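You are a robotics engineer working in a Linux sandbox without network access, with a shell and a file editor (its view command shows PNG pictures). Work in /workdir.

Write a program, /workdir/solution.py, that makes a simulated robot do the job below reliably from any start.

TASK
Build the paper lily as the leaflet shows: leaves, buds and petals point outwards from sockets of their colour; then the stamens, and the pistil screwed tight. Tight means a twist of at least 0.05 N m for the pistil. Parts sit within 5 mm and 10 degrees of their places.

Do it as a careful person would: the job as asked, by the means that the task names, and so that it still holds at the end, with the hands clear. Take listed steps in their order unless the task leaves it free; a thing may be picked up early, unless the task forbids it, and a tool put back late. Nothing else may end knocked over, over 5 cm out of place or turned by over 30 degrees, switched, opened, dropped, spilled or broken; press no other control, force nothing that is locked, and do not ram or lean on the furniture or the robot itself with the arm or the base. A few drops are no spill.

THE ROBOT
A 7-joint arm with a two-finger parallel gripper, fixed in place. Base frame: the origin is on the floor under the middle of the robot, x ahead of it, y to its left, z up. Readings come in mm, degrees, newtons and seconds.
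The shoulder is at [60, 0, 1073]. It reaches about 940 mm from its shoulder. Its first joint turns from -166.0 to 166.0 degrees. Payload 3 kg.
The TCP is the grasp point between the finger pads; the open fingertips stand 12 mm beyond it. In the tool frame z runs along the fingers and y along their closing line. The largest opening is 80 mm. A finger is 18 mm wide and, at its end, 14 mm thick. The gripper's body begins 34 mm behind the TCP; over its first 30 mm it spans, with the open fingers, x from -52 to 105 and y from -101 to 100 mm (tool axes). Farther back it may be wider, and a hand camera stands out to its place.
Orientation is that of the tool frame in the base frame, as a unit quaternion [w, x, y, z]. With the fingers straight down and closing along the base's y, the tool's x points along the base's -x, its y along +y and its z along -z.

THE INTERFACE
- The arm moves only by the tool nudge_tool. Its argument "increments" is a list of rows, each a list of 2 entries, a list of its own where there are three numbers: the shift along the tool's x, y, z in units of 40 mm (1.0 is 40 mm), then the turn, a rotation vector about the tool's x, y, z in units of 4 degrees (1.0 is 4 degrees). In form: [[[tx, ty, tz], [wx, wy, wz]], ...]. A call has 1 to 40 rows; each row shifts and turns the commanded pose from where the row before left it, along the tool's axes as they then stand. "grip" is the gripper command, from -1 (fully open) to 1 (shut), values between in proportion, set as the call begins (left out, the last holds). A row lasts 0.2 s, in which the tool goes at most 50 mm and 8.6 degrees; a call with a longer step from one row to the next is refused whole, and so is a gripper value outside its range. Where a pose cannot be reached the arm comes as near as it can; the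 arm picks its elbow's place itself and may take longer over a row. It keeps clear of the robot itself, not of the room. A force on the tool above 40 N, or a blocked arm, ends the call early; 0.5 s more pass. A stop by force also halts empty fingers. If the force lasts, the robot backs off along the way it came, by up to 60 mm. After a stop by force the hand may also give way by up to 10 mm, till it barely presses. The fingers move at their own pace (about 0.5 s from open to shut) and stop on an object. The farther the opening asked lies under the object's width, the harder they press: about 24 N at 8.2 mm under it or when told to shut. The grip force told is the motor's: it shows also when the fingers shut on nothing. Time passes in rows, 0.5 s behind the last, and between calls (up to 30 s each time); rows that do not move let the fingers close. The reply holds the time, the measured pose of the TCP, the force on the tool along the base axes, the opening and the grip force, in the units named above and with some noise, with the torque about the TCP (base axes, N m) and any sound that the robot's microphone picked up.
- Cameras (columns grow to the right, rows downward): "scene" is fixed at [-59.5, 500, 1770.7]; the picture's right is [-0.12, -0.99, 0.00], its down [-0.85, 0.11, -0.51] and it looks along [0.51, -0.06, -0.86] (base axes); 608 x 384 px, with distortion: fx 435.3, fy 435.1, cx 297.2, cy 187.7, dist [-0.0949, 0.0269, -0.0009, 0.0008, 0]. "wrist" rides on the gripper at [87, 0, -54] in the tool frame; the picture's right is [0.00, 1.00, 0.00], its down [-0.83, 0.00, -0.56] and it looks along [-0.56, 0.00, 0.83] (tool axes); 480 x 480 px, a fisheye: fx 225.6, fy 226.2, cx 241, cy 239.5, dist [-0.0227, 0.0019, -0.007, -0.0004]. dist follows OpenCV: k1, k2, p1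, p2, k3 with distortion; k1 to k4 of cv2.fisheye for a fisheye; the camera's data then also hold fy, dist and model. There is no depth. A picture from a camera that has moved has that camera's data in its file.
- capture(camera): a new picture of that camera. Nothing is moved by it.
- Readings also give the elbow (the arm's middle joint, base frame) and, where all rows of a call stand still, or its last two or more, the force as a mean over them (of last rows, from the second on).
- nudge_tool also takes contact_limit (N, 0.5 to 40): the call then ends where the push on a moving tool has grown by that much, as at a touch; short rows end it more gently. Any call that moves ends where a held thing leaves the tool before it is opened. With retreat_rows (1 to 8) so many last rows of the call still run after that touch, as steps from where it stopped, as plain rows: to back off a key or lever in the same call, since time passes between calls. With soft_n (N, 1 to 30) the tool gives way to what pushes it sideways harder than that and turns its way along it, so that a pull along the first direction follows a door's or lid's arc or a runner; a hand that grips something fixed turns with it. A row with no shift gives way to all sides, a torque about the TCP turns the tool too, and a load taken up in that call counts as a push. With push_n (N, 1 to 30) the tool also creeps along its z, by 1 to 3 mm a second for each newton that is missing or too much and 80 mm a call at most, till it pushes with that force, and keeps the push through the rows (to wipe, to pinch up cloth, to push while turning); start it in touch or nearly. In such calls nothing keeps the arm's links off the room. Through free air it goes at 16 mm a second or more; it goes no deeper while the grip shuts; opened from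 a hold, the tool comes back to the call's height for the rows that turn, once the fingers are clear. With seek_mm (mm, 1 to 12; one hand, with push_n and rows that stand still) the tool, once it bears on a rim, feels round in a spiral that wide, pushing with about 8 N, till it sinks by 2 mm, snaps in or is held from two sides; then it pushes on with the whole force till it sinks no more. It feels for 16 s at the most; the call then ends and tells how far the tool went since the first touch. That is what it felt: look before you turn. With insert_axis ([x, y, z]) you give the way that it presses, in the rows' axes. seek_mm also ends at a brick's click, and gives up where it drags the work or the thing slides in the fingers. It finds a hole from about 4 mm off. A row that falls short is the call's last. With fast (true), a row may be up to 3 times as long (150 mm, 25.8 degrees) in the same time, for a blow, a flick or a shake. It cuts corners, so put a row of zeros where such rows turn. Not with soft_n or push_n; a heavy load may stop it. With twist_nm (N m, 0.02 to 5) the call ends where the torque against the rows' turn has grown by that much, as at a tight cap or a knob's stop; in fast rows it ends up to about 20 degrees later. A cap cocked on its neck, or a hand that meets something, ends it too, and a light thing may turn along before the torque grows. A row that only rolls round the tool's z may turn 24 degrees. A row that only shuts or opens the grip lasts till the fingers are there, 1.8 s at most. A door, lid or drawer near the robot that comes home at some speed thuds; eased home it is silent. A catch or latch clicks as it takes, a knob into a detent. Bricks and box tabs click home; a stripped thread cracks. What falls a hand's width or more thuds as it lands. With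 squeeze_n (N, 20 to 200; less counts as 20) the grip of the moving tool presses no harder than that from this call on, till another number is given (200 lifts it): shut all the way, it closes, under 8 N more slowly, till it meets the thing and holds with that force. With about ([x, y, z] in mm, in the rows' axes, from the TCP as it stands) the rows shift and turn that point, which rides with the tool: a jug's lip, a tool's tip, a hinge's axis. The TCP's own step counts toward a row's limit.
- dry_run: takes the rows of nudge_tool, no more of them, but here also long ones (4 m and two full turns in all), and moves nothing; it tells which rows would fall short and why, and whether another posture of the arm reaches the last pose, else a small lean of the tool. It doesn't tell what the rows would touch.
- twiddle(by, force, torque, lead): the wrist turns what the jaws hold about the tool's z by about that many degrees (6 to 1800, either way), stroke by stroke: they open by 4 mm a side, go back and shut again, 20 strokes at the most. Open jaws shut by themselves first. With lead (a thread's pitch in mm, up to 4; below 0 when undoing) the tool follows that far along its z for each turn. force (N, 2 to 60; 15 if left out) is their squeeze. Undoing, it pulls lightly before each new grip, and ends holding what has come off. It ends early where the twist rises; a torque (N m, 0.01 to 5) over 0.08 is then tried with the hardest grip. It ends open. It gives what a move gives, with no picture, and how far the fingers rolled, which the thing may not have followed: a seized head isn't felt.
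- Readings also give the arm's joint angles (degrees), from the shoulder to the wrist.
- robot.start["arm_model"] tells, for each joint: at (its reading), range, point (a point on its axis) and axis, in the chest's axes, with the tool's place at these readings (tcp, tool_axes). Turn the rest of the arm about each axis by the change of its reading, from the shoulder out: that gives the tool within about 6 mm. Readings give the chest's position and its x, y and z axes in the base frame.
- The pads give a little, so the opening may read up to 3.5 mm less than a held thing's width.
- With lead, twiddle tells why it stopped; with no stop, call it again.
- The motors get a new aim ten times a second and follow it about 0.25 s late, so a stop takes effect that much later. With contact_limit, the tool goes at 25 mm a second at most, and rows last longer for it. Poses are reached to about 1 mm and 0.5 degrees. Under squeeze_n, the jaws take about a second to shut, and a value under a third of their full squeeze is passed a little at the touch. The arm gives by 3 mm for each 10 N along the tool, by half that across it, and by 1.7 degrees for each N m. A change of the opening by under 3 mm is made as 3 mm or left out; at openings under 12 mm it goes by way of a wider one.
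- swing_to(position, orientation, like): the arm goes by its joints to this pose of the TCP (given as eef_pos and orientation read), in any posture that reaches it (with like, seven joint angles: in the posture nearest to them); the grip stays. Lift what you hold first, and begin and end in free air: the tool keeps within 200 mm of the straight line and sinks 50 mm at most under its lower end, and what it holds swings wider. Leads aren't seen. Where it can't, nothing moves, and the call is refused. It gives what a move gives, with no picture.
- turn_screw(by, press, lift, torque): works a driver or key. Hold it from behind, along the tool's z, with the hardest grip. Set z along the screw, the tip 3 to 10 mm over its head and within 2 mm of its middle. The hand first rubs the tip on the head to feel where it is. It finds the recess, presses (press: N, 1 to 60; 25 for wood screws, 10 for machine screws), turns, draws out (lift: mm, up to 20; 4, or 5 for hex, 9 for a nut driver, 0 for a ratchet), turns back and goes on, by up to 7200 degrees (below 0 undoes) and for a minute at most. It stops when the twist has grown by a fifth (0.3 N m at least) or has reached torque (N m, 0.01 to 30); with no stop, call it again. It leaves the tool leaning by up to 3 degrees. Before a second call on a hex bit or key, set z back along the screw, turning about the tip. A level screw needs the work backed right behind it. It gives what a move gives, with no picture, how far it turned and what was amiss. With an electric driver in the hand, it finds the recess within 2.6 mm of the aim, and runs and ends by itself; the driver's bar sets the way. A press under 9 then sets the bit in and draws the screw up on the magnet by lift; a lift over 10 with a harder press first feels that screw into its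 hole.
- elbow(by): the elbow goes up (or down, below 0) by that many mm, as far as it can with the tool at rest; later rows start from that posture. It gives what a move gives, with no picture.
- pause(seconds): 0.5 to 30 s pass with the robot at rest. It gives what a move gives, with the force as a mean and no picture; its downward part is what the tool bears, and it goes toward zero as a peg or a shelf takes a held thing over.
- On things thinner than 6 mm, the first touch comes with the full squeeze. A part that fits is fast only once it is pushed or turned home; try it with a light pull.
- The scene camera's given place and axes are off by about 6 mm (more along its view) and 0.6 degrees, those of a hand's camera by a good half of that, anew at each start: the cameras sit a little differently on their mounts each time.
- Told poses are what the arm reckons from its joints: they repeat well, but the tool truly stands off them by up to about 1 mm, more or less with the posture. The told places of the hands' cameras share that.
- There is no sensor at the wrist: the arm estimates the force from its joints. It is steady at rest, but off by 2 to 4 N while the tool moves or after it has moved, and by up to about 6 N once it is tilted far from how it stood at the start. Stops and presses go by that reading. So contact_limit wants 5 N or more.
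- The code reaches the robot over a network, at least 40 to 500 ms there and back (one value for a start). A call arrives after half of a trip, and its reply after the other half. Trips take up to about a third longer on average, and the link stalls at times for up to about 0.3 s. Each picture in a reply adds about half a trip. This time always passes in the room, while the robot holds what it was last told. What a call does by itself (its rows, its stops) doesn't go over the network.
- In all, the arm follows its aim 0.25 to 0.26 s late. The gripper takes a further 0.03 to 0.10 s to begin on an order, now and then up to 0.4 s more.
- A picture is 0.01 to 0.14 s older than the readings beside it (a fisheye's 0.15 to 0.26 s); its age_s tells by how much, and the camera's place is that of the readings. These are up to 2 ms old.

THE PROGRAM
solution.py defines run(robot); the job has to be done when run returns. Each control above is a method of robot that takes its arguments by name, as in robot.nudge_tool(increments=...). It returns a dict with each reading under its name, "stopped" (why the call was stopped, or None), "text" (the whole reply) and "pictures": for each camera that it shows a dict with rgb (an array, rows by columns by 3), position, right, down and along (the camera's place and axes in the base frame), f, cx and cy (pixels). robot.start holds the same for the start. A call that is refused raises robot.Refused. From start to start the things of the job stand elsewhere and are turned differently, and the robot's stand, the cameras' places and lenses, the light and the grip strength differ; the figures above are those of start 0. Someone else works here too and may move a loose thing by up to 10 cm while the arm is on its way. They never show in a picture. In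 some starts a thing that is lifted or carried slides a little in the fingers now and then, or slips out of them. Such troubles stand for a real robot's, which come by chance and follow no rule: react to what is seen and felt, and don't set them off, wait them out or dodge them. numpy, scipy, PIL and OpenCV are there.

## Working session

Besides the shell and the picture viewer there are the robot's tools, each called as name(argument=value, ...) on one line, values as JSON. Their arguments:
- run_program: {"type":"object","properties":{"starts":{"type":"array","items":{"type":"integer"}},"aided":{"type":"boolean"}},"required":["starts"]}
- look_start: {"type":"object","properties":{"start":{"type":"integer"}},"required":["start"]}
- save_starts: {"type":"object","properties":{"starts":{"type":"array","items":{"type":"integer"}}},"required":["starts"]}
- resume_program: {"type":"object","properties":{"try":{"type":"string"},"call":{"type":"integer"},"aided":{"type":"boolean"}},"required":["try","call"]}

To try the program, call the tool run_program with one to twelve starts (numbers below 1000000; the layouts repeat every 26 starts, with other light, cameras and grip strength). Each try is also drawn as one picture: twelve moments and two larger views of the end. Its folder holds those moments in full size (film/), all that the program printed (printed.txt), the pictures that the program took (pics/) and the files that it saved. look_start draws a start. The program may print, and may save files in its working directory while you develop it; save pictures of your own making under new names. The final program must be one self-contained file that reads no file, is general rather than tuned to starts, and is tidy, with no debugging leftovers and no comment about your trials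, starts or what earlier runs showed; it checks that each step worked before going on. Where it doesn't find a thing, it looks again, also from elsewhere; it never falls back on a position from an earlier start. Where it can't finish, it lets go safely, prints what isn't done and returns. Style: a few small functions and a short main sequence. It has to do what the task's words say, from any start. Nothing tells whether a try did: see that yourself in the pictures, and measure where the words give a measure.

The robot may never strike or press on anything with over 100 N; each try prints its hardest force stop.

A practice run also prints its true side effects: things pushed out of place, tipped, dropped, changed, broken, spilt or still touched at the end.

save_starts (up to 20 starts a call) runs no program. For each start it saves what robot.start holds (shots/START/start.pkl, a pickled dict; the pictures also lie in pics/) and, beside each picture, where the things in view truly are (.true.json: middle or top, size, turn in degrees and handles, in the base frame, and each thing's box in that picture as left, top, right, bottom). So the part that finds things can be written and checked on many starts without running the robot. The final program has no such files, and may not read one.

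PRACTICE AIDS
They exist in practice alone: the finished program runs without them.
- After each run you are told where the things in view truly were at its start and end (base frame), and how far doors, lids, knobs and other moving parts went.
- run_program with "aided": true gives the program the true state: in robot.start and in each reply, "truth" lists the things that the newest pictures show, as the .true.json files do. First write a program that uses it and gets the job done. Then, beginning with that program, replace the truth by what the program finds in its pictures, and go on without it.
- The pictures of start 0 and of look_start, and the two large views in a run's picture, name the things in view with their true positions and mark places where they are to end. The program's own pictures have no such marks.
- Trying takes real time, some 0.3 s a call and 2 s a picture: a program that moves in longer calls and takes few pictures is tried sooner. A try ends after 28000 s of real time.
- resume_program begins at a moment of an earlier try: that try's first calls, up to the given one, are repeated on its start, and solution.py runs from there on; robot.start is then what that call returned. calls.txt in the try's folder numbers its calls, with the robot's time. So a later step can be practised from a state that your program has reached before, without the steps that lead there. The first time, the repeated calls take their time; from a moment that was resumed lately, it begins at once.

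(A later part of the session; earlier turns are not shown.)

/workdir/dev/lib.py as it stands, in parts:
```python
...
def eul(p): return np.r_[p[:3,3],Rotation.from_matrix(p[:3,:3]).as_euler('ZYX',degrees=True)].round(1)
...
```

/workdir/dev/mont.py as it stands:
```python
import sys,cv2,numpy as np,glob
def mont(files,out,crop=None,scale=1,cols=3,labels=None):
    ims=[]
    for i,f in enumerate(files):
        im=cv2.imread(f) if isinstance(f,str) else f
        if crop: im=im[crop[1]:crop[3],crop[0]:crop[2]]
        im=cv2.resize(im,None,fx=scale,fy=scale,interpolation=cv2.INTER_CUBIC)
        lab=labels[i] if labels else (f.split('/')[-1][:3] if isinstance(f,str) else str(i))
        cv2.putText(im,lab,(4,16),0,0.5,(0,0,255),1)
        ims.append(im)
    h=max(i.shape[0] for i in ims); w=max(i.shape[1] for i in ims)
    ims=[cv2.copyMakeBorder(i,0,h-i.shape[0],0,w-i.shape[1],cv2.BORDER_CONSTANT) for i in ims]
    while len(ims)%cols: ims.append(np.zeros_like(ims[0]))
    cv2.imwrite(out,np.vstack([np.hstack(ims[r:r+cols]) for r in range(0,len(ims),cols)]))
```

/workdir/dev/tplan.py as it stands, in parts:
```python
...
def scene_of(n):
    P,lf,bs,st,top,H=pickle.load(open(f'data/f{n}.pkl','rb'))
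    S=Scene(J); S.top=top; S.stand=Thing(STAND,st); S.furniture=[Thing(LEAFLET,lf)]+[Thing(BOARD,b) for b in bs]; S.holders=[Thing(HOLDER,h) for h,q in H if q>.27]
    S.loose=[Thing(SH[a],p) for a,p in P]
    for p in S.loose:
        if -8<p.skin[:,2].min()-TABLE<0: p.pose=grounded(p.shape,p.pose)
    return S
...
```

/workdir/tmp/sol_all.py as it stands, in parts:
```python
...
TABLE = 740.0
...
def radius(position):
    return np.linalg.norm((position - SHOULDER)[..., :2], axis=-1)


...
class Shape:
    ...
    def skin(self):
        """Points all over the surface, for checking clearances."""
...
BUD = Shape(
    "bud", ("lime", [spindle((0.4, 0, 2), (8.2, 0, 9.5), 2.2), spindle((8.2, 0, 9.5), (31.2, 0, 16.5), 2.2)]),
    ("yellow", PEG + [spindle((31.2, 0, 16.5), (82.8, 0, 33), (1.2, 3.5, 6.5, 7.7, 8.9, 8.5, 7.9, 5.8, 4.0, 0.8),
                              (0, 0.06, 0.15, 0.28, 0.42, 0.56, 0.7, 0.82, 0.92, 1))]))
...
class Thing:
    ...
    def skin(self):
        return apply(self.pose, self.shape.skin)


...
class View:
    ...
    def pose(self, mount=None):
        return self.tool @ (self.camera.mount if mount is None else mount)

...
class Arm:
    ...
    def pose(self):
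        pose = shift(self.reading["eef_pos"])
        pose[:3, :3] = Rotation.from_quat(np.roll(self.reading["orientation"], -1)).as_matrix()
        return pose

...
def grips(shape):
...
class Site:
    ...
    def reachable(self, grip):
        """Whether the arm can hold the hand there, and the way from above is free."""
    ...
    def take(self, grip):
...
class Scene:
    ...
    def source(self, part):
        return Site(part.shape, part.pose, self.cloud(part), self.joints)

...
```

```bash
cd /workdir && cat src/p4_plan.py src/p5_scene.py
```

```text
# ---------------------------------------------------------------- grips

@dataclass(eq=False)
class Grip:
    """The tool's pose in a part's frame, the width between the pads, and how poor a choice it is."""
    tool: np.ndarray
    width: float
    cost: float


def collar_grips(shape):
    """Pinches of the collar with a corner of the pads, which leave the blade untouched.

    The shallow ones stay above the rim of a socket that the part stands in.
    """
    sheet = shape.skin[(shape.skin[:, 0] > 2) & (abs(shape.skin[:, :2]).max(1) > 4.4)]
    rolls = [0, 180] + [side * roll for roll in (26, 30, 36, 44, 60, 75, 90, 110) for side in (1, -1)]
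    for (roll, shallow), lean, side in product([(0, True)] + [(roll, False) for roll in rolls], range(-48, 49, 6), (0, 180)):
        depth = 10.3 + max(lean / 20, -lean / 10) if shallow else 9.2
        axes = turn(X, roll) @ turn(Y, lean) @ turn(Z, side) @ turn(X, 180)
        pinched = np.vstack(PEG if 50 < abs(roll) < 130 else PEG[1:]) @ axes[:3, :3]
        middle, width = (pinched.max(0) + pinched.min(0)) / 2, np.ptp(pinched[:, 1])
        outward = 1 if side == 0 else -1
        x, y, z = (sheet @ axes[:3, :3] - middle * Y).T
        blade = np.min(outward * x[(abs(y) > width / 2 - 0.5) & (z + depth < 13.4)], initial=99)
        offset = max(np.clip(lean / 3, 0, 6), 10.4 - blade)
        if offset < 8.6 and depth < 12.3:
            cost = abs(roll) / 10 + 2 * (depth - 9.2) + max(0, offset - 7) + abs(lean) / 40
            yield Grip(axes @ shift(-outward * offset, middle[1], -depth), width, cost)


@lru_cache
def grips(shape):
    down = turn(X, 180)
    if shape is BUD:
        head = shift(52.5, 0, 23.3) @ turn(Y, -17.7)
        found = [Grip(head @ turn(X, spin) @ turn(Y, lean) @ turn(Z, side) @ down @ shift(0, 0, -7 - abs(lean) / 12),
                      17, 3 + abs(lean) / 15 + 3 * (side == 0) + 6 * np.cos(np.radians(spin)) ** 2)
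                 for spin, lean, side in product(range(0, 360, 10), range(-45, 46, 15), (0, 180))]
        found += [grip for grip in collar_grips(shape) if abs(grip.tool[1, 1]) > 0.99]
    elif shape in (STAMENS, PISTIL):
        height, depth, width = (49.7, 8, 46) if shape is STAMENS else (60.6, 6, 15.8)
        found = [Grip(shift(0, 0, height) @ turn(Z, yaw) @ turn(Y, lean) @ down @ shift(0, 0, -depth), width, abs(lean) / 10)
                 for yaw, lean in product(range(30, 390, 60), range(-90, 91, 10))]
    else:
        found = collar_grips(shape)
    return sorted(found, key=lambda grip: grip.cost)


# ---------------------------------------------------------------- room for the hand

ROOM, RELEASE = 14, 5  # how much wider than a part the fingers open to take it and to let it go
HOVER = 30  # how far back along the fingers the hand pauses before a grip and after it
REGRIP = 4  # the cost of putting a part down on the way


@lru_cache
def hand(opening):
    """The hand's blocks as (corners, bounding planes, distance to keep)."""
    blocks = [(corners, 1.0) for corners in fingers(opening)] + [(corners, 3.5) for corners in PALM]
    return [(corners, np.unique(ConvexHull(corners).equations.round(5), axis=0), keep) for corners, keep in blocks]


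def slack(tool, opening, cloud, enough=15.0):
    """How much more room than it needs the hand has to the table and to a cloud of points."""
    blocks = hand(round(opening, 1))
    least = min([enough] + [(corners @ tool[2, :3]).min() + tool[2, 3] - TABLE - keep for corners, _, keep in blocks])
    if least < -1.5:
        return least
    x, y, z = local = tool[:3, :3].T @ (cloud - tool[:3, 3]).T
    for corners, planes, keep in blocks:
        low, high = corners.min(0) - least - keep, corners.max(0) + least + keep
        near = local[:, (z > low[2]) & (z < high[2]) & (x > low[0]) & (x < high[0]) & (y > low[1]) & (y < high[1])]
        if near.size:
            least = min(least, (planes[:, :3] @ near + planes[:, 3:]).max(0).min() - keep)
    return least


def thinned(cloud, grain):
    return cloud[np.unique(np.floor(cloud / grain) @ (1, 1e3, 1e6), return_index=True)[1]]


def forearm_clear(joints, angles, cloud):
    spine = np.linspace(*joints.forward(angles[None])[1][0, [3, 5]], 8)
    high = cloud[cloud[:, 2] > spine[:, 2].min() - 75]
    return spine[:, 2].min() > TABLE + 85 and np.linalg.norm(high[:, None] - spine, axis=2).min(initial=99) > 75


class Site:
    """A pose of a part, and what it costs to take it from there or to put it there with each grip."""

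    def __init__(self, shape, pose, cloud, joints, base=None, cost=0):
        self.shape, self.pose, self.joints, self.base, self.cost = shape, pose, joints, base, cost
        distance = np.linalg.norm(cloud - apply(pose, grips(shape)[0].tool[:3, 3]), axis=1)
        self.far = thinned(cloud[distance < 500], 12)
        self.others = np.vstack([cloud[distance < 50], thinned(cloud[(distance >= 50) & (distance < 300)], 4)])
        self.all = np.vstack([self.others, apply(pose, shape.skin)])
        self.take, self.gap, self.reachable = map(lru_cache(None), (self.take, self.gap, self.reachable))

    def strain(self, grip):
        return max(0, stretch(self.pose @ grip.tool) - 690) / 10

    def reachable(self, grip):
        """Whether the arm can hold the hand there, and the way from above is free."""
        tool = self.pose @ grip.tool
        if any(slack(shift(0, 0, height) @ tool @ shift(0, 0, -back), grip.width, self.others, 0) < -1
               for height, back in product(range(25, 200, 25), (0, HOVER))):
            return False
        angles = self.joints.solve(tool, margin=8)
        return angles is not None and abs(angles[2]) < 50 and forearm_clear(self.joints, angles, self.far)

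    def take(self, grip):
        tool = self.pose @ grip.tool
        if tool[2, 2] > -0.5 or self.strain(grip) > 2.5:
            return np.inf
        room = slack(tool, grip.width + ROOM, self.all, 3)
        if room < 0 or slack(tool, grip.width, self.others, 0) < -0.5 or any(
                slack(tool @ shift(0, 0, -back), grip.width + ROOM, self.all, 0) < 0 for back in (12, HOVER)):
            return np.inf
        return (3 - room) / 2 + self.strain(grip) + 2 * (1 + tool[2, 2])

    def gap(self, grip):
        """How far above its place the part has to be let go, for the hand to fit."""
        most = 1.5 if self.shape in (STAMENS, PISTIL) else 7 if self.base else 20
        lowest = -0.8 if self.base else 0

        def fits(height, back=0):
            tool = shift(0, 0, height) @ self.pose @ grip.tool @ shift(0, 0, -back)
            return slack(tool, grip.width + RELEASE, self.others, lowest) >= lowest
        if not (fits(most) and fits(most, 15) and fits(most, HOVER) and fits(most + 12) and fits(most + 35)):
            return np.inf
        low, high = -0.5, most
        while high - low > 0.3:
            low, high = (low, (low + high) / 2) if fits((low + high) / 2) else ((low + high) / 2, high)
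        return max(high, 0)

    def put(self, grip):
        tool = self.pose @ grip.tool
        covers_peg = self.base and self.shape in (LEAF, PINK, RED) and abs(grip.tool[1, 1]) < 0.7
        if tool[2, 2] > 0.35 or self.strain(grip) > 2 or covers_peg or (self.base and grip.tool[2, 2] > 0.35):
            return np.inf
        gap = self.gap(grip)
        return self.cost + gap / 4 + 1.5 * max(0, gap - 5) * bool(self.base) + self.strain(grip)


@dataclass
class Move:
    cost: float = np.inf
    grip: Grip = None
    target: Site = None


def best_move(source, targets, barred=()):
    """The best way to bring a part from one site to any of some others."""
    best = Move()
    for grip in grips(source.shape):
        if grip.cost < best.cost and grip not in barred and grip.cost + source.take(grip) < best.cost:
            for target in targets:
                cost = grip.cost + source.take(grip) + target.put(grip)
                if cost < best.cost and source.reachable(grip) and target.reachable(grip):
                    best = Move(cost, grip, target)
    return best


def first_move(source, seats, stops, barred=()):
    """The first move of the best way to a seat: straight there, or by a stop where the grip is changed."""
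    best = best_move(source, seats, barred)
    for stop in stops:
        if best.cost < REGRIP + 2:
            break
        first = best_move(source, [stop], barred)
        if first.cost + REGRIP < best.cost:
            first.cost += REGRIP + min(best_move(stop, seats).cost, 30)
            best = min(best, first, key=lambda move: move.cost)
    return best


# ---------------------------------------------------------------- what is known of the table

def grounded(shape, pose):
    """A pose raised or lowered till the shape rests on the table."""
    return shift(0, 0, TABLE - apply(pose, shape.corners)[:, 2].min()) @ pose


class Scene:
    def __init__(self, joints):
        self.joints, self.top, self.stand = joints, None, None
        self.furniture, self.holders, self.loose, self.mounted = [], [], [], []

    def things(self, *without):
        every = [self.stand, *self.furniture, *self.holders, *self.loose, *self.mounted]
        return [thing for thing in every if thing and thing not in without]

    def cloud(self, *without):
        return np.vstack([np.zeros(3)] + [thing.skin for thing in self.things(*without)])

    def missing(self, shape):
        return len(SEATS[shape]) - sum(part.shape is shape for part in self.mounted)

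    def vacant(self, pose, part):
        return all(apart(pose, other.pose)[0] > 7 for other in self.loose + self.mounted if other is not part)

    def source(self, part):
        return Site(part.shape, part.pose, self.cloud(part), self.joints)

    def seats(self, part, shapes=None):
        """The free places on the stand that are meant for a part, or for parts of other shapes."""
        yaws, cloud = range(0, 360, 60) if part.shape in (STAMENS, PISTIL) else [0], self.cloud(part)
        poses = [self.stand.pose @ seat @ turn(Z, yaw)
                 for shape in shapes or [part.shape] for seat in SEATS[shape] for yaw in yaws]
        return [Site(part.shape, pose, cloud, self.joints, self.stand) for pose in poses if self.vacant(pose, part)]

    def spots(self, cloud):
        """A few roomy places on the table, within easy reach and away from the flower."""
        free = self.top & (np.linalg.norm((FLOOR_PLAN - self.stand.pose[:3, 3])[..., :2], axis=-1) > 170)
        cells = np.clip(np.int32((cloud - FLOOR_PLAN[0, 0])[:, :2] / CELL + 0.5), 0, np.subtract(free.shape, 1))
        free[tuple(cells.T)] = False
        merit = np.minimum(ndimage.distance_transform_edt(free) * CELL, 90) - 0.3 * np.maximum(
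            abs(radius(FLOOR_PLAN) - 560) - 90, 0) - 200 * ~footprint(FLOOR_PLAN[self.top], -90)
        for _ in range(3):
            spot = FLOOR_PLAN[peak(merit)]
            merit[footprint(spot[None], 80)] = -np.inf
            yield spot

    def stops(self, part):
        """Places where a part can be put down for a new grip: sockets, and spots on the table."""
        shape, cloud = part.shape, self.cloud(part)
        plan = cKDTree(cloud[cloud[:, 2] > TABLE + 23, :2])
        if shape is BUD:
            yield from self.seats(part, [RED, PINK])
        for holder, yaw in product(self.holders if shape not in (STAMENS, PISTIL) else [], range(0, 360, 90)):
            pose = holder.pose @ turn(Z, yaw)
            if self.vacant(pose, part) and plan.query(apply(pose, shape.corners)[:, :2])[0].min() > 8:
                yield Site(shape, pose, cloud, self.joints, holder, 1)
        plan = cKDTree(cloud[:, :2])
        attitudes = [(turn(Y, RESTING[shape]), 2), (turn(Z, -azimuth(part.pose[:3, 0])) @ placed(part.pose, 0 * Z), 6)]
        for (attitude, cost), spot, yaw in product(attitudes, list(self.spots(cloud)), range(0, 360, 60)):
            pose = grounded(shape, shift(spot) @ turn(Z, yaw) @ attitude @ shift(-shape.middle))
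            if plan.query(apply(pose, shape.corners)[:, :2])[0].min() > 12:
                yield Site(shape, pose, cloud, self.joints, cost=cost)
```

```bash
cd /workdir && cat src/p6_job.py dev/tail.py dev/show.py dev/tplan.py
```

```text
# ---------------------------------------------------------------- getting about

def raised(tool, height):
    """A tool pose at another height, drawn in as far as the arm's reach asks for."""
    tool = shift(0, 0, height - tool[2, 3]) @ tool
    while tool[2, 3] > 950 and stretch(tool) > 705:
        tool = shift(-5 * heading(azimuth(tool[:3, 3] - SHOULDER))) @ tool
    return tool


def crossing(arm, goal, height):
    """Tool poses across the table at a height, turning as the joints do, and the joint angles on the way."""
    start, end = raised(arm.aim, height), raised(goal, height)
    here, there = arm.joints.solve(start, arm.angles), arm.joints.solve(end, arm.joints.solve(goal))
    if here is None or there is None:
        return [], []
    count = int(max(apart(start, end)[0] / 40, abs(there - here).max() / 7)) + 2
    angles = np.linspace(here, there, count)
    poses = map(placed, arm.joints.forward(angles)[0], np.linspace(start[:3, 3], end[:3, 3], count))
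    return [start, *list(poses)[1:-1], end], angles


def travel(arm, scene, goal, lowest=TABLE):
    """Moves the hand up, across and down to a pose, keeping as low as there is room."""
    cloud = thinned(scene.cloud(), 8)
    obstacles = cKDTree(cloud)

    def clear(tool, angles):
        load = apply(tool @ arm.held.pose, arm.held.shape.corners) if arm.held else tool[None, :3, 3]
        return (slack(tool, arm.opening, cloud) >= 15 and forearm_clear(arm.joints, angles, cloud)
                and load[:, 2].min() > TABLE + 15 and obstacles.query(load)[0].min() > 18)
    for height in np.arange(max(arm.aim[2, 3], goal[2, 3], lowest), 1200, 25):
        path, angles = crossing(arm, goal, height)
        if path and all(map(clear, path, angles)):
            break
    else:
        raise Trouble("no free way for the hand")
    if height > arm.aim[2, 3] + 1:
        arm.go(path[0], step=30)
    if arm.glide(*path[1:]) or arm.joints.solve(goal, arm.angles) is None:
        arm.go(raised(arm.aim, max(height, 1000)))
        arm.swing(raised(goal, max(height, 1000)), angles[-1])
    if apart(arm.aim, goal)[0] > 1:
        arm.go(goal, step=30)


def look_at(arm, scene, spot, side, offset):
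    """A view of a spot from above, with the camera off it by an offset and on about the given side of the hand."""
    cloud = thinned(scene.cloud(), 8)
    for height, swivel, lean in product(range(160, 440, 40), (0, 40, -40, 90, -90, 180), (15, 30, 0)):
        tool = downward(side + swivel, lean)
        tool = placed(tool, spot + offset + height * Z - tool[:3, :3] @ arm.camera.mount[:3, 3])
        if slack(tool, arm.opening, cloud, 25) >= 25 and stretch(tool) < 700:
            angles = arm.joints.solve(tool)
            if angles is not None and forearm_clear(arm.joints, angles, cloud):
                travel(arm, scene, tool)
                return arm.look()
    raise Trouble("no place to look from")


def look_twice(arm, scene, spot):
    side = azimuth(spot - SHOULDER)
    return [look_at(arm, scene, spot, side, offset * heading(side + 90)) for offset in (-55, 55)]


# ---------------------------------------------------------------- keeping track of things

def fit(thing, views, hiders, doubt, reaches=(6, 4, 3, 2, 1.5)):
    """Refines a thing's pose, leaving out what the things in front of it may cover."""
    views = [view.behind(hiders) for view in views]
    return refine(thing.shape, thing.pose, views, doubt, reaches)


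def locate_stand(arm, scene):
    """Measures the stand from four sides, and the camera's place with it."""
    spot, before = scene.stand.pose[:3, 3], scene.stand.pose
    sides = azimuth(spot - SHOULDER) + np.array([-20, -100, -180, -265])
    views = [look_at(arm, scene, spot + 90 * Z, side, 75 * heading(side)) for side in sides]
    calibrate(arm.camera, [view.behind(scene.mounted) for view in views], scene.stand)
    for part in scene.mounted:
        part.pose = scene.stand.pose @ inverse(before) @ part.pose


def gather(scene, shapes, views, area):
    """Adds the parts within an area that are not accounted for."""
    for view, thing in product(views, [scene.stand, *scene.loose, *scene.mounted]):
        view.blot(view.unexplained, thing.shape.pieces, thing.pose)
    for shape in shapes:
        count = scene.missing(shape) - sum(part.shape is shape for part in scene.loose)
        scene.loose += find_parts(shape, count, views, area) if count else []


def survey(arm, scene):
    """Looks over the whole table and finds everything on it."""
    views = []
    for reach, side in ((510, 100), (510, 73), (510, 45), (510, 17), (510, -10),
                        (720, -8), (720, 18), (720, 45), (720, 72), (720, 98)):
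        travel(arm, scene, placed(downward(side - 8, 25), SHOULDER + reach * heading(side) - 13 * Z))
        views.append(arm.look())
    calibrate(arm.camera, views)
    scene.top, leaflet, boards = find_furniture(views)
    scene.furniture, scene.loose = [leaflet, *boards], []
    area = footprint(FLOOR_PLAN[scene.top], 30) & ~footprint(leaflet.skin, 5)
    for view in views:
        view.blot(view.visible, [LEAFLET.skin], leaflet.pose)
    scene.stand = Thing(STAND, find_stand(views, scene.top & area)[0])
    gather(scene, MARKS, views, area)
    scene.holders = [holder for board in boards for holder in find_holders(views, board)]
    locate_stand(arm, scene)


def inspect(arm, scene, part):
    """Measures a loose part from close by. If it is not there, it is sought nearby and the step starts anew."""
    views = look_twice(arm, scene, part.middle)
    pose, quality = refine(part.shape, part.pose, views, (6, 20), (10, 6, 4, 3, 2, 1.5))
    if quality < 0.7:
        pose, quality = max((pose, quality), search(part.shape, apply(pose, MARKS[part.shape][0]), views),
                            key=lambda found: found[1])
    if quality > 0.45:
        part.pose = pose
        return views
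    scene.loose.remove(part)
    views += [look_at(arm, scene, part.middle + 120 * Z, side, 70 * heading(side))
              for side in azimuth(part.middle - SHOULDER) + np.array([-60, 60])]
    gather(scene, [part.shape], views, footprint(part.middle[None], 170))
    raise Trouble(f"the {part.shape.name} is not where it was")


def see_held(arm):
    """Measures how the part sits in the fingers. A collar that is pressed flat can only move along the pads."""
    view, part = arm.look(), arm.held
    if arm.opening < 3:
        raise Trouble(f"the {part.shape.name} slipped out of the fingers")
    pose, freedom = part.pose, np.ones(6)
    if arm.opening < 8.6 and abs(pose[1, 1]) > 0.8:
        pose = twisted(pose, np.r_[-pose[1, 3] * Y, np.degrees(np.cross(pose[:3, 1], Y)) * np.sign(pose[1, 1])])
        freedom[[1, 3, 5]] = 0.15
    near, far = (refine(part.shape, pose, [view], np.repeat(doubt, 3) * freedom, reaches, view.tool)
                 for doubt, reaches in (((1, 3), (5, 3, 2, 1.5)), ((4, 15), (16, 12, 8, 5, 3, 2, 1.5))))
    part.pose = far[0] if far[1] > near[1] + 0.08 else near[0]
    return view


# ---------------------------------------------------------------- handling parts

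def pick(arm, scene, part, grip, views):
    arm.open(grip.width + ROOM)
    travel(arm, scene, part.pose @ grip.tool @ shift(0, 0, -HOVER))
    view = arm.look()
    if refine(part.shape, part.pose, [view], (2, 4))[1] < 0.3:
        raise Trouble(f"the {part.shape.name} is not under the fingers")
    part.pose = refine(part.shape, part.pose, views + [view], (2, 4), (4, 3, 2, 1.5))[0]
    arm.settle(part.pose @ grip.tool @ shift(0, 0, -14))
    arm.glide(part.pose @ grip.tool, step=3, contact_limit=8)
    if apart(arm.pose, part.pose @ grip.tool)[0] > 3:
        raise Trouble(f"the fingers meet something on the way to the {part.shape.name}")
    arm.shut(20 if part.shape in (BUD, STAMENS) else 25)
    scene.loose.remove(part)
    arm.held, part.pose = part, inverse(arm.pose) @ part.pose
    if abs(arm.opening - grip.width) > 4:
        raise Trouble(f"the fingers missed the {part.shape.name}")
    arm.go(shift(0, 0, 20) @ arm.aim, step=5)
    arm.go(shift(0, 0, 20) @ arm.aim, step=15)
    see_held(arm)


def held_grip(arm):
    return Grip(inverse(arm.held.pose), arm.opening + 0.5, 0)


def let_go(arm, scene):
    """Opens the fingers a little, backs away along them and returns the part."""
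    part, arm.held = arm.held, None
    part.pose = arm.pose @ part.pose
    scene.loose.append(part)
    arm.open(max(arm.opening + RELEASE + 0.5, 13))
    arm.go(arm.aim @ shift(0, 0, -HOVER), step=8)
    return part


def aim_at(arm, scene, site):
    """Brings the held part over its socket and measures both there. Returns where the part has to go."""
    base, lead, views = site.base, LEADS.get(site.shape, 11), []
    for offset in (shift(0, 0, lead + 60), shift(0, 0, lead + 11)):
        goal = offset @ site.pose @ held_grip(arm).tool
        travel(arm, scene, goal) if not views else arm.settle(goal)
        view = see_held(arm)
        views.append(view.behind(scene.mounted + [Thing(site.shape, view.tool @ arm.held.pose)]))
        pose, quality = refine(base.shape, base.pose, views, (1.5, 1.5, 0.4, 0.05, 0.05, 1), (4, 3, 2, 1.5))
    return pose @ inverse(base.pose) @ site.pose


def insert(arm, scene, site):
    """Lowers the held part into a socket or on to the stud, feeling about the rim till it sinks."""
    seat, lead = aim_at(arm, scene, site), LEADS.get(site.shape, 11)
    across, along = (heading(azimuth(arm.aim[:3, 1]) + angle) for angle in (0, 90))
    for x, y in ((0, 0), (1, 0), (-1, 0), (0, 1), (0, -1), (1, 1), (-1, -1), (1, -1), (-1, 1), (2, 0), (-2, 0)):
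        tool = shift(2.2 * (x * along + y * across)) @ seat @ held_grip(arm).tool
        arm.settle(shift(0, 0, lead + 3.5) @ tool)
        arm.glide(shift(0, 0, max(site.gap(held_grip(arm)) - 1.5, 0) if site.gap(held_grip(arm)) < 8 else 5) @ tool, step=1.5, contact_limit=6)
        see_held(arm)
        offset = difference(seat, arm.pose @ arm.held.pose)
        if offset[2] < lead - 4 and np.linalg.norm(offset[:2]) < 3:
            return seat
        arm.go(shift(0, 0, lead + 3.5 - offset[2]) @ arm.aim, step=5)
    raise Trouble(f"the {site.shape.name} does not go in")


def lay(arm, scene, site):
    """Lowers the held part on to the table."""
    travel(arm, scene, shift(0, 0, 40) @ site.pose @ held_grip(arm).tool)
    see_held(arm)
    grip = held_grip(arm)
    arm.glide(shift(0, 0, min(site.gap(grip), 25)) @ site.pose @ grip.tool, step=5, contact_limit=6)


def put(arm, scene, sites):
    """Puts the held part at the first of some sites that its grip allows, and checks where it ends."""
    grip = held_grip(arm)
    site = next((site for site in sites if site.put(grip) < np.inf and site.reachable(grip)), None)
    if site is None:
        raise Trouble(f"there is no place for the {arm.held.shape.name}")
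    seat = insert(arm, scene, site) if site.base else lay(arm, scene, site)
    part = let_go(arm, scene)
    part.pose = site.pose if seat is None else seat
    return part, site


def seated(arm, scene, part):
    """Whether a part that was just let go sits in its place."""
    views = [arm.look()]
    arm.go(shift(0, 0, 50) @ arm.aim)
    views.append(arm.look())
    pose, quality = refine(part.shape, part.pose, views, (1, 1, 3, 4, 4, 4))
    distance, angle = apart(part.pose, pose)
    part.pose = pose
    return quality > 0.35 and distance < 3.5 and angle < 9


def drag(arm, scene, part):
    """Draws a part to a better place with the shut fingertips."""
    raise Trouble("no drag")


def recover(arm, scene):
    """Gets the hand empty and clear after a step went wrong."""
    arm.glide(shift(0, 0, 25) @ arm.aim, step=10)
    if arm.held and arm.opening > 3:
        part, arm.held = arm.held, arm.held
        put(arm, scene, sorted((stop for stop in scene.stops(Thing(part.shape, arm.pose @ part.pose)) if not stop.base),
                               key=lambda stop: stop.put(held_grip(arm))))
    elif arm.held:
        part, arm.held = arm.held, None
        part.pose = grounded(part.shape, arm.pose @ part.pose)
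        scene.loose.append(part)


def bring(arm, scene, part):
    """Takes a part one move nearer to its seat."""
    views = inspect(arm, scene, part)
    seats = scene.seats(part)
    move = first_move(scene.source(part), seats, scene.stops(part), part.barred)
    if not move.grip:
        return drag(arm, scene, part)
    part.barred.append(move.grip)
    pick(arm, scene, part, move.grip, views)
    part, site = put(arm, scene, [move.target, *seats])
    part.barred.clear()
    if site in seats and part.shape is PISTIL:
        tighten(arm, scene, part)
    if site in seats and seated(arm, scene, part):
        scene.loose.remove(part)
        scene.mounted.append(part)


def tighten(arm, scene, part):
    arm.open(30)
    goal = placed(downward(azimuth(arm.aim[:3, 0])), part.pose[:3, 3] + 68 * Z)
    arm.go(shift(0, 0, 25) @ goal)
    arm.settle(goal, contact_limit=8)
    for _ in range(4):
        if "torque" in (arm.call("twiddle", by=720, force=15, torque=0.1, lead=1) or ""):
            break
    arm.aim = arm.pose
    arm.open(30)
    arm.go(shift(0, 0, 30) @ arm.aim, step=10)


def build(arm, scene, shape):
    """Mounts all parts of one shape."""
    for _ in range(5 * scene.missing(shape) + 3):
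        if not scene.missing(shape):
            return
        try:
            parts = [part for part in scene.loose if part.shape is shape]
            if parts:
                bring(arm, scene, min(parts, key=lambda part: (len(part.barred) // 2, radius(part.middle) > 780,
                                                               apart(part.pose, arm.aim)[0])))
        except Trouble:
            recover(arm, scene)


def run(robot):
    arm = Arm(robot)
    scene = Scene(arm.joints)
    survey(arm, scene)
    for shape in SEATS:
        build(arm, scene, shape)
    arm.go(shift(0, 0, 60) @ arm.aim)


# ======== development hooks (not part of the final program)
import pickle as _pk, time as _time, traceback as _tb, sys as _sys
_L = open('log.txt', 'w'); _V = []; _F = []; _S = {'n': 0, 'arm': None, 'depth': 0, 'scene': None}; _t0 = _time.process_time()
def _eul(p): return ' '.join('%.1f' % v for v in np.r_[p[:3, 3], Rotation.from_matrix(p[:3, :3]).as_euler('ZYX', degrees=True)])
def _v(a): return ' '.join('%.1f' % v for v in np.ravel(a))
def _log(*a):
    print('c%d' % _S['n'], '  ' * _S['depth'], *a, file=_L, flush=True)
def _desc(g, sh):
    e = Rotation.from_matrix(((turn(Y, 17.7) if sh is BUD else np.eye(4)) @ g.tool @ turn(X, 180))[:3, :3]).as_euler('XYZ', degrees=True)
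    return 'r%.0fl%.0f%s' % (e[0], e[1], 'i' if abs(e[2]) > 90 else 'o')
_call = Arm.call
def _c(self, control, **k):
    _S['n'] += 1; _S['arm'] = self
    r = _call(self, control, **k)
    if r or 'squeeze_n' in k or control != 'nudge_tool':
        _log(control, {a: b for a, b in k.items() if a in ('contact_limit', 'squeeze_n', 'by')}, 'op %.1f g%.0f' % (self.opening, self.reading['gripper_force']), 'F', _v(self.reading['contact_force']), (r or '')[:90])
    return r
Arm.call = _c
_look = Arm.look
def _l(self):
    v = _look(self); _S['n'] += 1; v.n = len(_V)
    _V.append(dict(rgb=v.rgb, tool=v.tool, opening=v.opening, mount=self.camera.mount, call=_S['n'], angles=self.angles)); return v
Arm.look = _l
_vi = View.__init__
def _i(self, camera, rgb, tool, opening): _vi(self, camera, rgb, tool, opening); self.rgb = rgb
View.__init__ = _i
_refine = refine
def refine(shape, pose, views, doubt=(6, 10), reaches=(6, 4, 3, 2, 1.5), frame=np.eye(4)):
    p, q = _refine(shape, pose, views, doubt, reaches, frame); who = _sys._getframe(1)
    while who.f_code.co_name.startswith('<'): who = who.f_back
    who = who.f_code.co_name
    if who not in ('search', 'find_holders', 'find_stand', 'find_furniture'):
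        _log('f%d' % len(_F), who, shape.name, 'v', *[v.n for v in views], 'q %.2f' % q, 'd', _v(difference(pose, p)))
        _F.append((shape.name, frame @ pose, frame @ p, [v.n for v in views], q, who))
    return p, q
def _wrap(name, before=None, after=None):
    f = globals().get(name)
    if f is None: return
    def g(*a, **k):
        if before: _log(name, before(*a, **k))
        _S['depth'] += 1
        try: r = f(*a, **k)
        finally: _S['depth'] -= 1
        if after: _log(name, '->', after(r, *a, **k))
        return r
    globals()[name] = g
_ti = Trouble.__init__
def _tr(self, *a): _ti(self, *a); _log('TROUBLE', *a); _S.setdefault('tr', []).append('c%d %s' % (_S['n'], str(a[0])[:60]))
Trouble.__init__ = _tr
def _site(s): return '%s(%s)' % (s.base.shape.name if s.base else 'table', _eul(s.pose))
def _snap(scene):
    _S.setdefault('scenes', []).append((_S['n'], [(k, t.shape.name, t.pose.copy()) for k in ('furniture', 'holders', 'loose', 'mounted') for t in getattr(scene, k)] + [('stand', 'stand', scene.stand.pose.copy())], scene.top)); return ''
_wrap('bring', lambda arm, sc, p, *a: '=== %s %s r%d cpu%d' % (p.shape.name, _eul(p.pose), radius(p.pose[:3, 3]), _time.process_time() - _t0) + _snap(sc))
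_wrap('inspect', None, lambda r, arm, sc, p: _eul(p.pose) + ' low %.1f' % (p.skin[:, 2].min() - TABLE) + _snap(sc))
_wrap('first_move', None, lambda m, src, *a: 'none' if not m.grip else '%.1f %s %s gap %.1f' % (m.cost, _desc(m.grip, src.shape), _site(m.target), m.target.gap(m.grip)))
_wrap('pick', None, lambda r, arm, sc, p, g, v: 'held-plan ' + _v(difference(inverse(g.tool), arm.held.pose)))
_wrap('insert', lambda arm, sc, s: _site(s) + ' gap %.1f' % s.gap(held_grip(arm)), lambda r, arm, sc, s: 'off ' + _v(difference(r, arm.pose @ arm.held.pose)))
_wrap('lay', lambda arm, sc, s: _site(s))
_wrap('seated', None, lambda r, *a: r)
_wrap('recover', lambda *a: '')
_wrap('drag', lambda *a: '')
_wrap('survey', None, lambda r, arm, sc, *a: 'stand %s loose %d holders %d' % (_eul(sc.stand.pose), len(sc.loose), len(sc.holders)) + _snap(sc))
_si = Scene.__init__
def _s(self, *a): _si(self, *a); _S['scene'] = self
Scene.__init__ = _s
_run = run
def run(robot):
    try: _run(robot)
    except Exception: _log(_tb.format_exc()); print(_tb.format_exc()[-400:])
    sc = _S['scene']; _snap(sc)
    print('mounted', len(sc.mounted), 'calls', _S['n'], 'cpu %d' % (_time.process_time() - _t0), 'troubles', len(_S.get('tr', [])), _S.get('tr', [])[:4])
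    _pk.dump(dict(views=_V, fits=_F, scenes=_S['scenes'], start=dict(robot.start)), open('dump.pkl', 'wb'))
from lib import *
SHP={s.name:s for s in [*MARKS,STAND,HOLDER,BOARD,LEAFLET]}
def load(run):
    d=pickle.load(open(glob.glob(f'/workdir/runs/{run}*')[0]+'/dump.pkl','rb')); s=d['start']
    def view(i):
        v=d['views'][i]; cam=Camera(s['pictures']['wrist'],tool_of(s)); cam.mount=v['mount']
        return View(cam,v['rgb'],v['tool'],v['opening'])
    return d,view
def scene_at(d,call):
    n,things,top=[s for s in d['scenes'] if s[0]<=call][-1]
    S=Scene(Joints(d['start'])); S.top=top
    for k,name,p in things:
        if k=='stand': S.stand=Thing(STAND,p)
        else: getattr(S,k).append(Thing(SHP[name],p))
    return S
def sheet(ims,cols,name='tmp/a.png'):
    while len(ims)%cols: ims.append(ims[0]*0)
    cv2.imwrite('/workdir/'+name,np.vstack([np.hstack(ims[i:i+cols]) for i in range(0,len(ims),cols)]))
if __name__=='__main__':
    d,view=load(sys.argv[1]); ims=[]; size=int(os.environ.get('S',330))
    for a in sys.argv[2:]:
        if a[0]=='v': ims.append(cv2.resize(d['views'][int(a[1:])]['rgb'][...,::-1],(size,size),interpolation=cv2.INTER_AREA)); cv2.putText(ims[-1],a,(3,14),0,.5,(0,0,255),1); continue
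        f,_,k=a[1:].partition('.'); name,p0,p,vs,q,who=d['fits'][int(f)]
        for i in ([vs[int(k)]] if k else vs):
            ims.append(draw(view(i),[(SHP[name],p)],size,pad=int(os.environ.get('P',24)))); cv2.putText(ims[-1],f'f{f} v{i} {who} {q:.2f}',(3,14),0,.5,(0,0,255),1)
    sheet(ims,min(len(ims),int(os.environ.get('C',4))))
from lib import *
SH={s.name:s for s in MARKS}
J=Joints(pickle.load(open('shots/0/start.pkl','rb')))
def desc(g,sh):
    if sh is BUD: e=Rotation.from_matrix((turn(Y,17.7)@g.tool@turn(X,180))[:3,:3]).as_euler('XYZ',degrees=True)
    else: e=Rotation.from_matrix((g.tool@turn(X,180))[:3,:3]).as_euler('XYZ',degrees=True)
    return f'r{e[0]:.0f}l{e[1]:.0f}{"i" if abs(e[2])>90 else "o"}'
def scene_of(n):
    P,lf,bs,st,top,H=pickle.load(open(f'data/f{n}.pkl','rb'))
    S=Scene(J); S.top=top; S.stand=Thing(STAND,st); S.furniture=[Thing(LEAFLET,lf)]+[Thing(BOARD,b) for b in bs]; S.holders=[Thing(HOLDER,h) for h,q in H if q>.27]
    S.loose=[Thing(SH[a],p) for a,p in P]
    for p in S.loose:
        if -8<p.skin[:,2].min()-TABLE<0: p.pose=grounded(p.shape,p.pose)
    return S
if __name__=='__main__':
  for n in [int(a) for a in sys.argv[1:]]:
    t0=time.time(); S=scene_of(n); txt=''
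    for sh in list(SEATS)[:4]:
        txt+=f' |{sh.name[:3]}'
        for p in [p for p in S.loose if p.shape is sh]:
            txt+=' ['
            for k in range(4):
                seats=S.seats(p); m=first_move(S.source(p),seats,S.stops(p))
                if not m.grip: txt+='D r%d'%radius(p.pose[:3,3]); p.pose=seats[0].pose; break
                p.pose=m.target.pose
                txt+=f'{desc(m.grip,sh)}>{"" if m.target in seats else "T" if not m.target.base else m.target.base.shape.name[0].upper()}{m.target.gap(m.grip):.0f} '
                if m.target in seats: break
            txt=txt.strip()+']'; S.loose.remove(p); S.mounted.append(p)
            p.pose=p.pose@turn(Y,4)
    print(n,round(time.time()-t0),txt,flush=True)
```

View /workdir/start0/pics/000_scene.png

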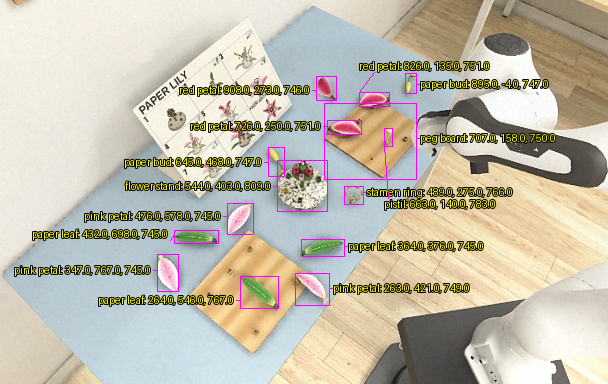

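```bash
cd /workdir && cat dev/lib.py && ls runs data tmp shots && cat tmp/only.py
```

```text
import sys,pickle,time,glob,os
src=''.join(open(f).read() for f in sorted(glob.glob('/workdir/src/p*.py')))
open('/workdir/tmp/sol_all.py','w').write(src)
exec(compile(src,'/workdir/tmp/sol_all.py','exec'))
from mont import mont
np.set_printoptions(linewidth=200,precision=2,suppress=True)
def eul(p): return np.r_[p[:3,3],Rotation.from_matrix(p[:3,:3]).as_euler('ZYX',degrees=True)].round(1)
def ypr(pos,*a):
    p=shift(pos); p[:3,:3]=Rotation.from_euler('ZYX',a,degrees=True).as_matrix(); return p
def tool_of(r):
    p=shift(r['eef_pos']); p[:3,:3]=Rotation.from_quat(np.roll(r['orientation'],-1)).as_matrix(); return p
def loadn(n,cal=True):
    d=pickle.load(open(f'/workdir/data/s{n}.pkl','rb')); cam=Camera(d['start']['pictures']['wrist'],tool_of(d['start']))
    mk=lambda:[View(cam,v['pic']['rgb'],v['tool'],v['opening']) for v in d['views']]
    if cal: calibrate(cam,mk()[1:4])
    truth={}
    for v in d['views']:
        for t in v['truth']: truth[(t['name'],tuple(np.round(np.array(t['centre'])[:2])))]=t
    return cam,mk(),list(truth.values())
def draw(view,items,size=300,pad=14,box=None):
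    px=[view.camera.pixels(apply(inverse(view.pose())@p,view.camera.outline(s,inverse(view.pose())@p)[0])) for s,p in items]
    x=np.vstack(px); b=px[0] if box is None else np.array(box); b=np.clip(b,0,480); m=(b.min(0)+b.max(0))/2; K=size/((b.max(0)-b.min(0)).max()+pad)
    im=view.image*(.6+.4*view.visible[...,None])
    im=cv2.warpAffine(np.uint8(im.clip(0,255))[...,::-1].copy(),np.array([[K,0,size/2-K*m[0]],[0,K,size/2-K*m[1]]]),(size,size),flags=cv2.INTER_CUBIC)
    for u in (x-m)*K+size/2: cv2.circle(im,(int(round(u[0])),int(round(u[1]))),1 if K>3 else 0,(255,0,0),-1)
    return im
data:
f0.pkl
f1.pkl
f10.pkl
f11.pkl
f12.pkl
f2.pkl
f3.pkl
f4.pkl
f5.pkl
f6.pkl
f7.pkl
f8.pkl
f9.pkl
s0.pkl
s1.pkl
s10.pkl
s11.pkl
s12.pkl
s2.pkl
s3.pkl
s4.pkl
s5.pkl
s6.pkl
s7.pkl
s8.pkl
s9.pkl

runs:
002_start1
003_start0
004_start10
005_start10
006_start10
007_start3
008_start3
009_start10
010_start10
011_start10
012_start10
013_start10
014_start10
015_start0
015_start10
015_start5
015_start6
016_start1
017_start1
018_start0
018_start10
018_start11
018_start12
018_start2
018_start3
018_start4
018_start5
018_start6
018_start7
018_start8
018_start9
019_start11
020_start11
020_start9
021_start11
021_start6
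021_start7
021_start8
021_start9

shots:
0
1
10
11
12
2
3
4
5
6
7
8
9

tmp:
M.pkl
a.png
a.txt
b.png
b.txt
ba003.npy
ba004.npy
c.png
l.txt
m1.png
only.py
sol_all.py
t.py
t1.py
t2.py
t3.py
t4.py
t5.py
t6.py
t7.py
def build(arm, scene, shape):
    if shape is not BUD: return
    r = radius(scene.stand.pose[:3, 3]); F = {739: 20, 647: 26, 726: 34, 528: 45, 554: 70}; F = F[min(F, key=lambda k: abs(k - r))]
    part = min([p for p in scene.loose if p.shape is BUD and abs(p.pose[2, 2]) < .4], key=lambda p: abs(radius(p.middle) - 600))
    views = inspect(arm, scene, part); src = scene.source(part)
    g = next(g for g in grips(BUD) if src.take(g) < 3 and src.reachable(g))
    sh = arm.shut; arm.shut = lambda f: sh(F)
    pick(arm, scene, part, g, views)
    print('F', F, arm.opening, arm.reading['gripper_force'])
    arm.go(shift(0, 0, -39) @ arm.aim, step=8); let_go(arm, scene)
```

```bash
cd /workdir && (./py dev/tplan.py 0 1 2 3 4 5 6 > tmp/a.txt 2>&1 & ./py dev/tplan.py 7 8 9 10 11 12 > tmp/b.txt 2>&1; wait; cat tmp/a.txt tmp/b.txt)
```

```text
0 57 |lea [r0l18i>3] [r-0l-48o>T0 r0l18i>3] [r-0l-12o>T0 r0l18i>4] |bud [D r711] [r-90l30i>S0 r0l36i>2] |pin [r0l24i>5] [r-26l0i>H0 r-0l6o>5] [r-0l18o>6] |red [r-0l0o>1] [r0l0i>1] [r44l-36i>T0 r30l-18o>T0 r0l0i>1]
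1 29 |lea [r0l18i>3] [r0l18i>3] [D r907] |bud [D r516] [r-80l0i>S0 r-50l15i>0] |pin [r0l18i>6] [r0l0i>7] [D r445] |red [r-0l0o>1] [r-0l0o>1] [r30l0o>T7 r0l0i>1]
2 18 |lea [r0l18i>2] [r0l18i>2] [r0l18i>2] |bud [r-90l15i>S0 r0l30i>5] [D r515] |pin [r-0l18o>6] [r0l18i>6] [r0l0i>7] |red [r-0l0o>1] [D r889] [r-26l0i>T0 r-0l0o>1]
3 40 |lea [r0l18i>3] [r0l18i>3] [D r791] |bud [D r675] [r-70l30i>S0 r0l36i>2] |pin [r-0l18o>6] [r0l18i>6] [r0l-18i>H0 r-0l6o>5] |red [r26l-30i>T1 r-0l0o>1] [r30l-30o>T2 r-0l0o>1] [r30l-18i>T0 r-0l0o>1]
4 25 |lea [r0l18i>2] [r0l18i>2] [r0l18i>2] |bud [D r513] [r-50l30i>0] |pin [r-0l18o>6] [r-0l6o>6] [r26l-18o>T0 r0l18i>6] |red [r0l6i>1] [D r791] [r60l-18i>T0 r36l0o>H5 r-0l0o>0]
5 34 |lea [r0l18i>3] [r0l18i>3] [r0l18i>4] |bud [D r791] [D r448] |pin [r-0l18o>6] [r0l18i>6] [r44l0o>T0 r44l0o>T0 r44l0o>T0 r44l0o>T0] |red [r-26l6o>3] [D r594] [r30l-18o>T0 r-0l0o>1]
6 72 |lea [r-0l-24o>T0 r0l18i>4] [r0l18i>4] [r0l18i>4] |bud [r-80l0i>S0 r-50l15i>0] [D r488] |pin [r-0l-6o>7] [r-0l18o>6] [r-0l18o>6] |red [r-0l0o>1] [r26l0i>T0 r-0l0o>1] [r26l-18o>T0 r-0l0o>1]
7 88 |lea [r-0l-12o>T0 r0l18i>3] [r0l18i>4] [r-0l-18o>H0 r-0l0o>H0 r-0l0o>H0 r-0l0o>H0] |bud [r-80l0i>S0 r-40l15i>0] [r-90l15i>S0 r-0l48o>0] |pin [r0l18i>6] [r-0l-18o>H0 r-0l6o>5] [r0l18i>6] |red [r-0l-18o>5] [r36l-42i>T18 r-0l0o>1] [D r572]
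8 77 |lea [r26l12i>3] [r-36l12i>5] [r-75l6o>T0 r-75l6o>T0 r-75l6o>T0 r-75l6o>T0] |bud [r-80l0i>S0 r50l0i>0] [r130l45i>S0 r-50l15i>0] |pin [r-0l-12o>H0 r-0l6o>5] [r-0l18o>6] [r0l18i>6] |red [r26l0i>T0 r-0l0o>1] [r26l-6o>T0 r-0l0o>1] [r26l0i>T0 r-0l0o>1]
9 85 |lea [r0l18i>3] [r0l18i>4] [r-0l0o>H0 r-0l0o>H0 r-0l0o>H0 r-0l0o>H0] |bud [r-110l15i>S0 r-0l48o>0] [r-80l0i>S0 r50l15i>0] |pin [D r919] [r0l18i>6] [r26l0o>T0 r0l12i>6] |red [r0l6i>1] [D r871] [r60l0o>T0 r36l0o>H5 r-0l0o>0]
10 67 |lea [r0l18i>3] [r-0l-18o>T0 r0l18i>4] [r0l18i>3] |bud [r-70l0i>S1 r-0l48o>0] [r-30l30i>0] |pin [r0l18i>6] [r-0l18o>6] [D r927] |red [r0l-36i>T0 r-0l0o>1] [r44l-36i>T0 r30l-18o>T0 r0l0i>1] [r26l0o>T0 r-0l0o>1]
11 56 |lea [r0l18i>3] [r0l18i>4] [r0l18i>4] |bud [r-90l45i>S0 r-0l48o>0] [r-90l15i>S0 r0l36i>2] |pin [r0l18i>6] [r0l18i>6] [r0l12i>6] |red [r30l-18o>T0 r0l0i>1] [r26l0o>T0 r0l0i>1] [r26l-6i>T0 r0l0i>1]
12 33 |lea [r0l18i>3] [r0l24i>0] [r0l18i>4] |bud [D r497] [r-30l15i>0] |pin [r0l18i>6] [r0l12i>6] [r-0l-24o>H0 r-0l6o>5] |red [D r395] [r36l-24o>T9 r0l0i>1] [r36l-24o>T9 r0l0i>1]
```

```bash
cd /workdir && cat > tmp/t8.py <<'E'
from tplan import *
for n in range(13):
    S=scene_of(n)
    for p in S.loose:
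        if p.shape is BUD:
            src=S.source(p)
            ok=[g for g in grips(BUD) if src.take(g)<np.inf]
            re=[g for g in ok[::3] if src.reachable(g)]
            d=np.linalg.norm((p.middle-S.stand.pose[:3,3])[:2])
            print(n,eul(p.pose),'r%d'%radius(p.middle),'low %.1f'%(p.skin[:,2].min()-TABLE),'d%d'%d,len(ok),len(re),'stand r%d'%radius(S.stand.pose[:3,3]))
E
./py tmp/t8.py
```

```text
0 [609.6 451.7 745.8  40.9  -1.4  78. ] r750 low 0.0 d120 4 1 stand r631
0 [934.3 -15.6 744.9 176.9  -7.8  91.2] r836 low 0.0 d533 8 3 stand r631
1 [566.2 102.6 754.3 -92.7  -2.9 108.7] r492 low 0.8 d404 0 0 stand r465
1 [601.8 -48.5 745.2  31.2  -4.4  81.6] r585 low 0.0 d547 22 8 stand r465
2 [ 749.5 -172.2  744.8  124.9   -7.3   89.8] r693 low 0.0 d435 16 6 stand r640
2 [ 561.8 -117.8  731.7   48.4    9.     6.1] r537 low -22.8 d380 0 0 stand r640
3 [721.9 134.  754.4 152.9   2.6  94.2] r656 low 1.3 d161 10 4 stand r615
3 [784.1 -97.1 753.7 -72.6  11.3  72.5] r733 low 1.1 d472 1 1 stand r615
4 [570.7  52.5 745.1 -46.6  -8.3  94.3] r525 low 0.1 d334 0 0 stand r670
4 [664.7 275.9 749.3 -81.2   4.9  62.1] r640 low 0.0 d109 23 8 stand r670
5 [849.1 -59.3 745.5  90.2  -9.9 100.3] r806 low 0.1 d448 0 0 stand r563
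5 [494.6 112.7 750.6 -86.5   9.7  56.1] r429 low 0.0 d226 0 0 stand r563
6 [724.9 -38.5 753.7 -53.4   9.1  79.3] r679 low 0.6 d483 9 3 stand r554
6 [507.9 195.9 741.7  15.    8.7  50.2] r526 low -9.8 d156 9 3 stand r554
7 [788.4  15.8 755.3 -49.3   9.5  80.9] r741 low 0.9 d392 4 2 stand r726
7 [ 666.    24.5  744.8 -173.3   -3.8   85.5] r566 low 0.0 d323 11 4 stand r726
8 [803.8  71.2 746.1 -91.7  -0.7  76.6] r726 low 0.0 d483 18 6 stand r528
8 [ 556.4 -105.4  737.2   51.3  -25.3 -124.1] r514 low -9.5 d454 5 2 stand r528
9 [ 634.7   92.7  755.7 -149.1   -2.4  108.2] r539 low 1.9 d391 11 3 stand r739
9 [696.8 322.7 746.   68.8   0.8  79.3] r754 low 0.5 d160 6 2 stand r739
10 [816.2 -44.1 746.8 129.2   0.6  73.5] r744 low 0.0 d495 20 7 stand r667
10 [609.2  43.  760.5  45.2   1.6  -4.3] r580 low 6.3 d366 82 28 stand r667
11 [ 973.2   43.7  744.8 -168.7   -5.5   88.6] r873 low 0.0 d496 3 1 stand r647
11 [ 802.8 -136.2  744.8  168.8   -3.8   85.8] r716 low 0.0 d543 9 3 stand r647
12 [557.6  -9.4 752.  -32.9  -3.7  95.9] r522 low 4.2 d399 0 0 stand r507
12 [461.5  -4.3 735.2 107.5   2.7  11.4] r394 low -19.1 d296 22 8 stand r507
```

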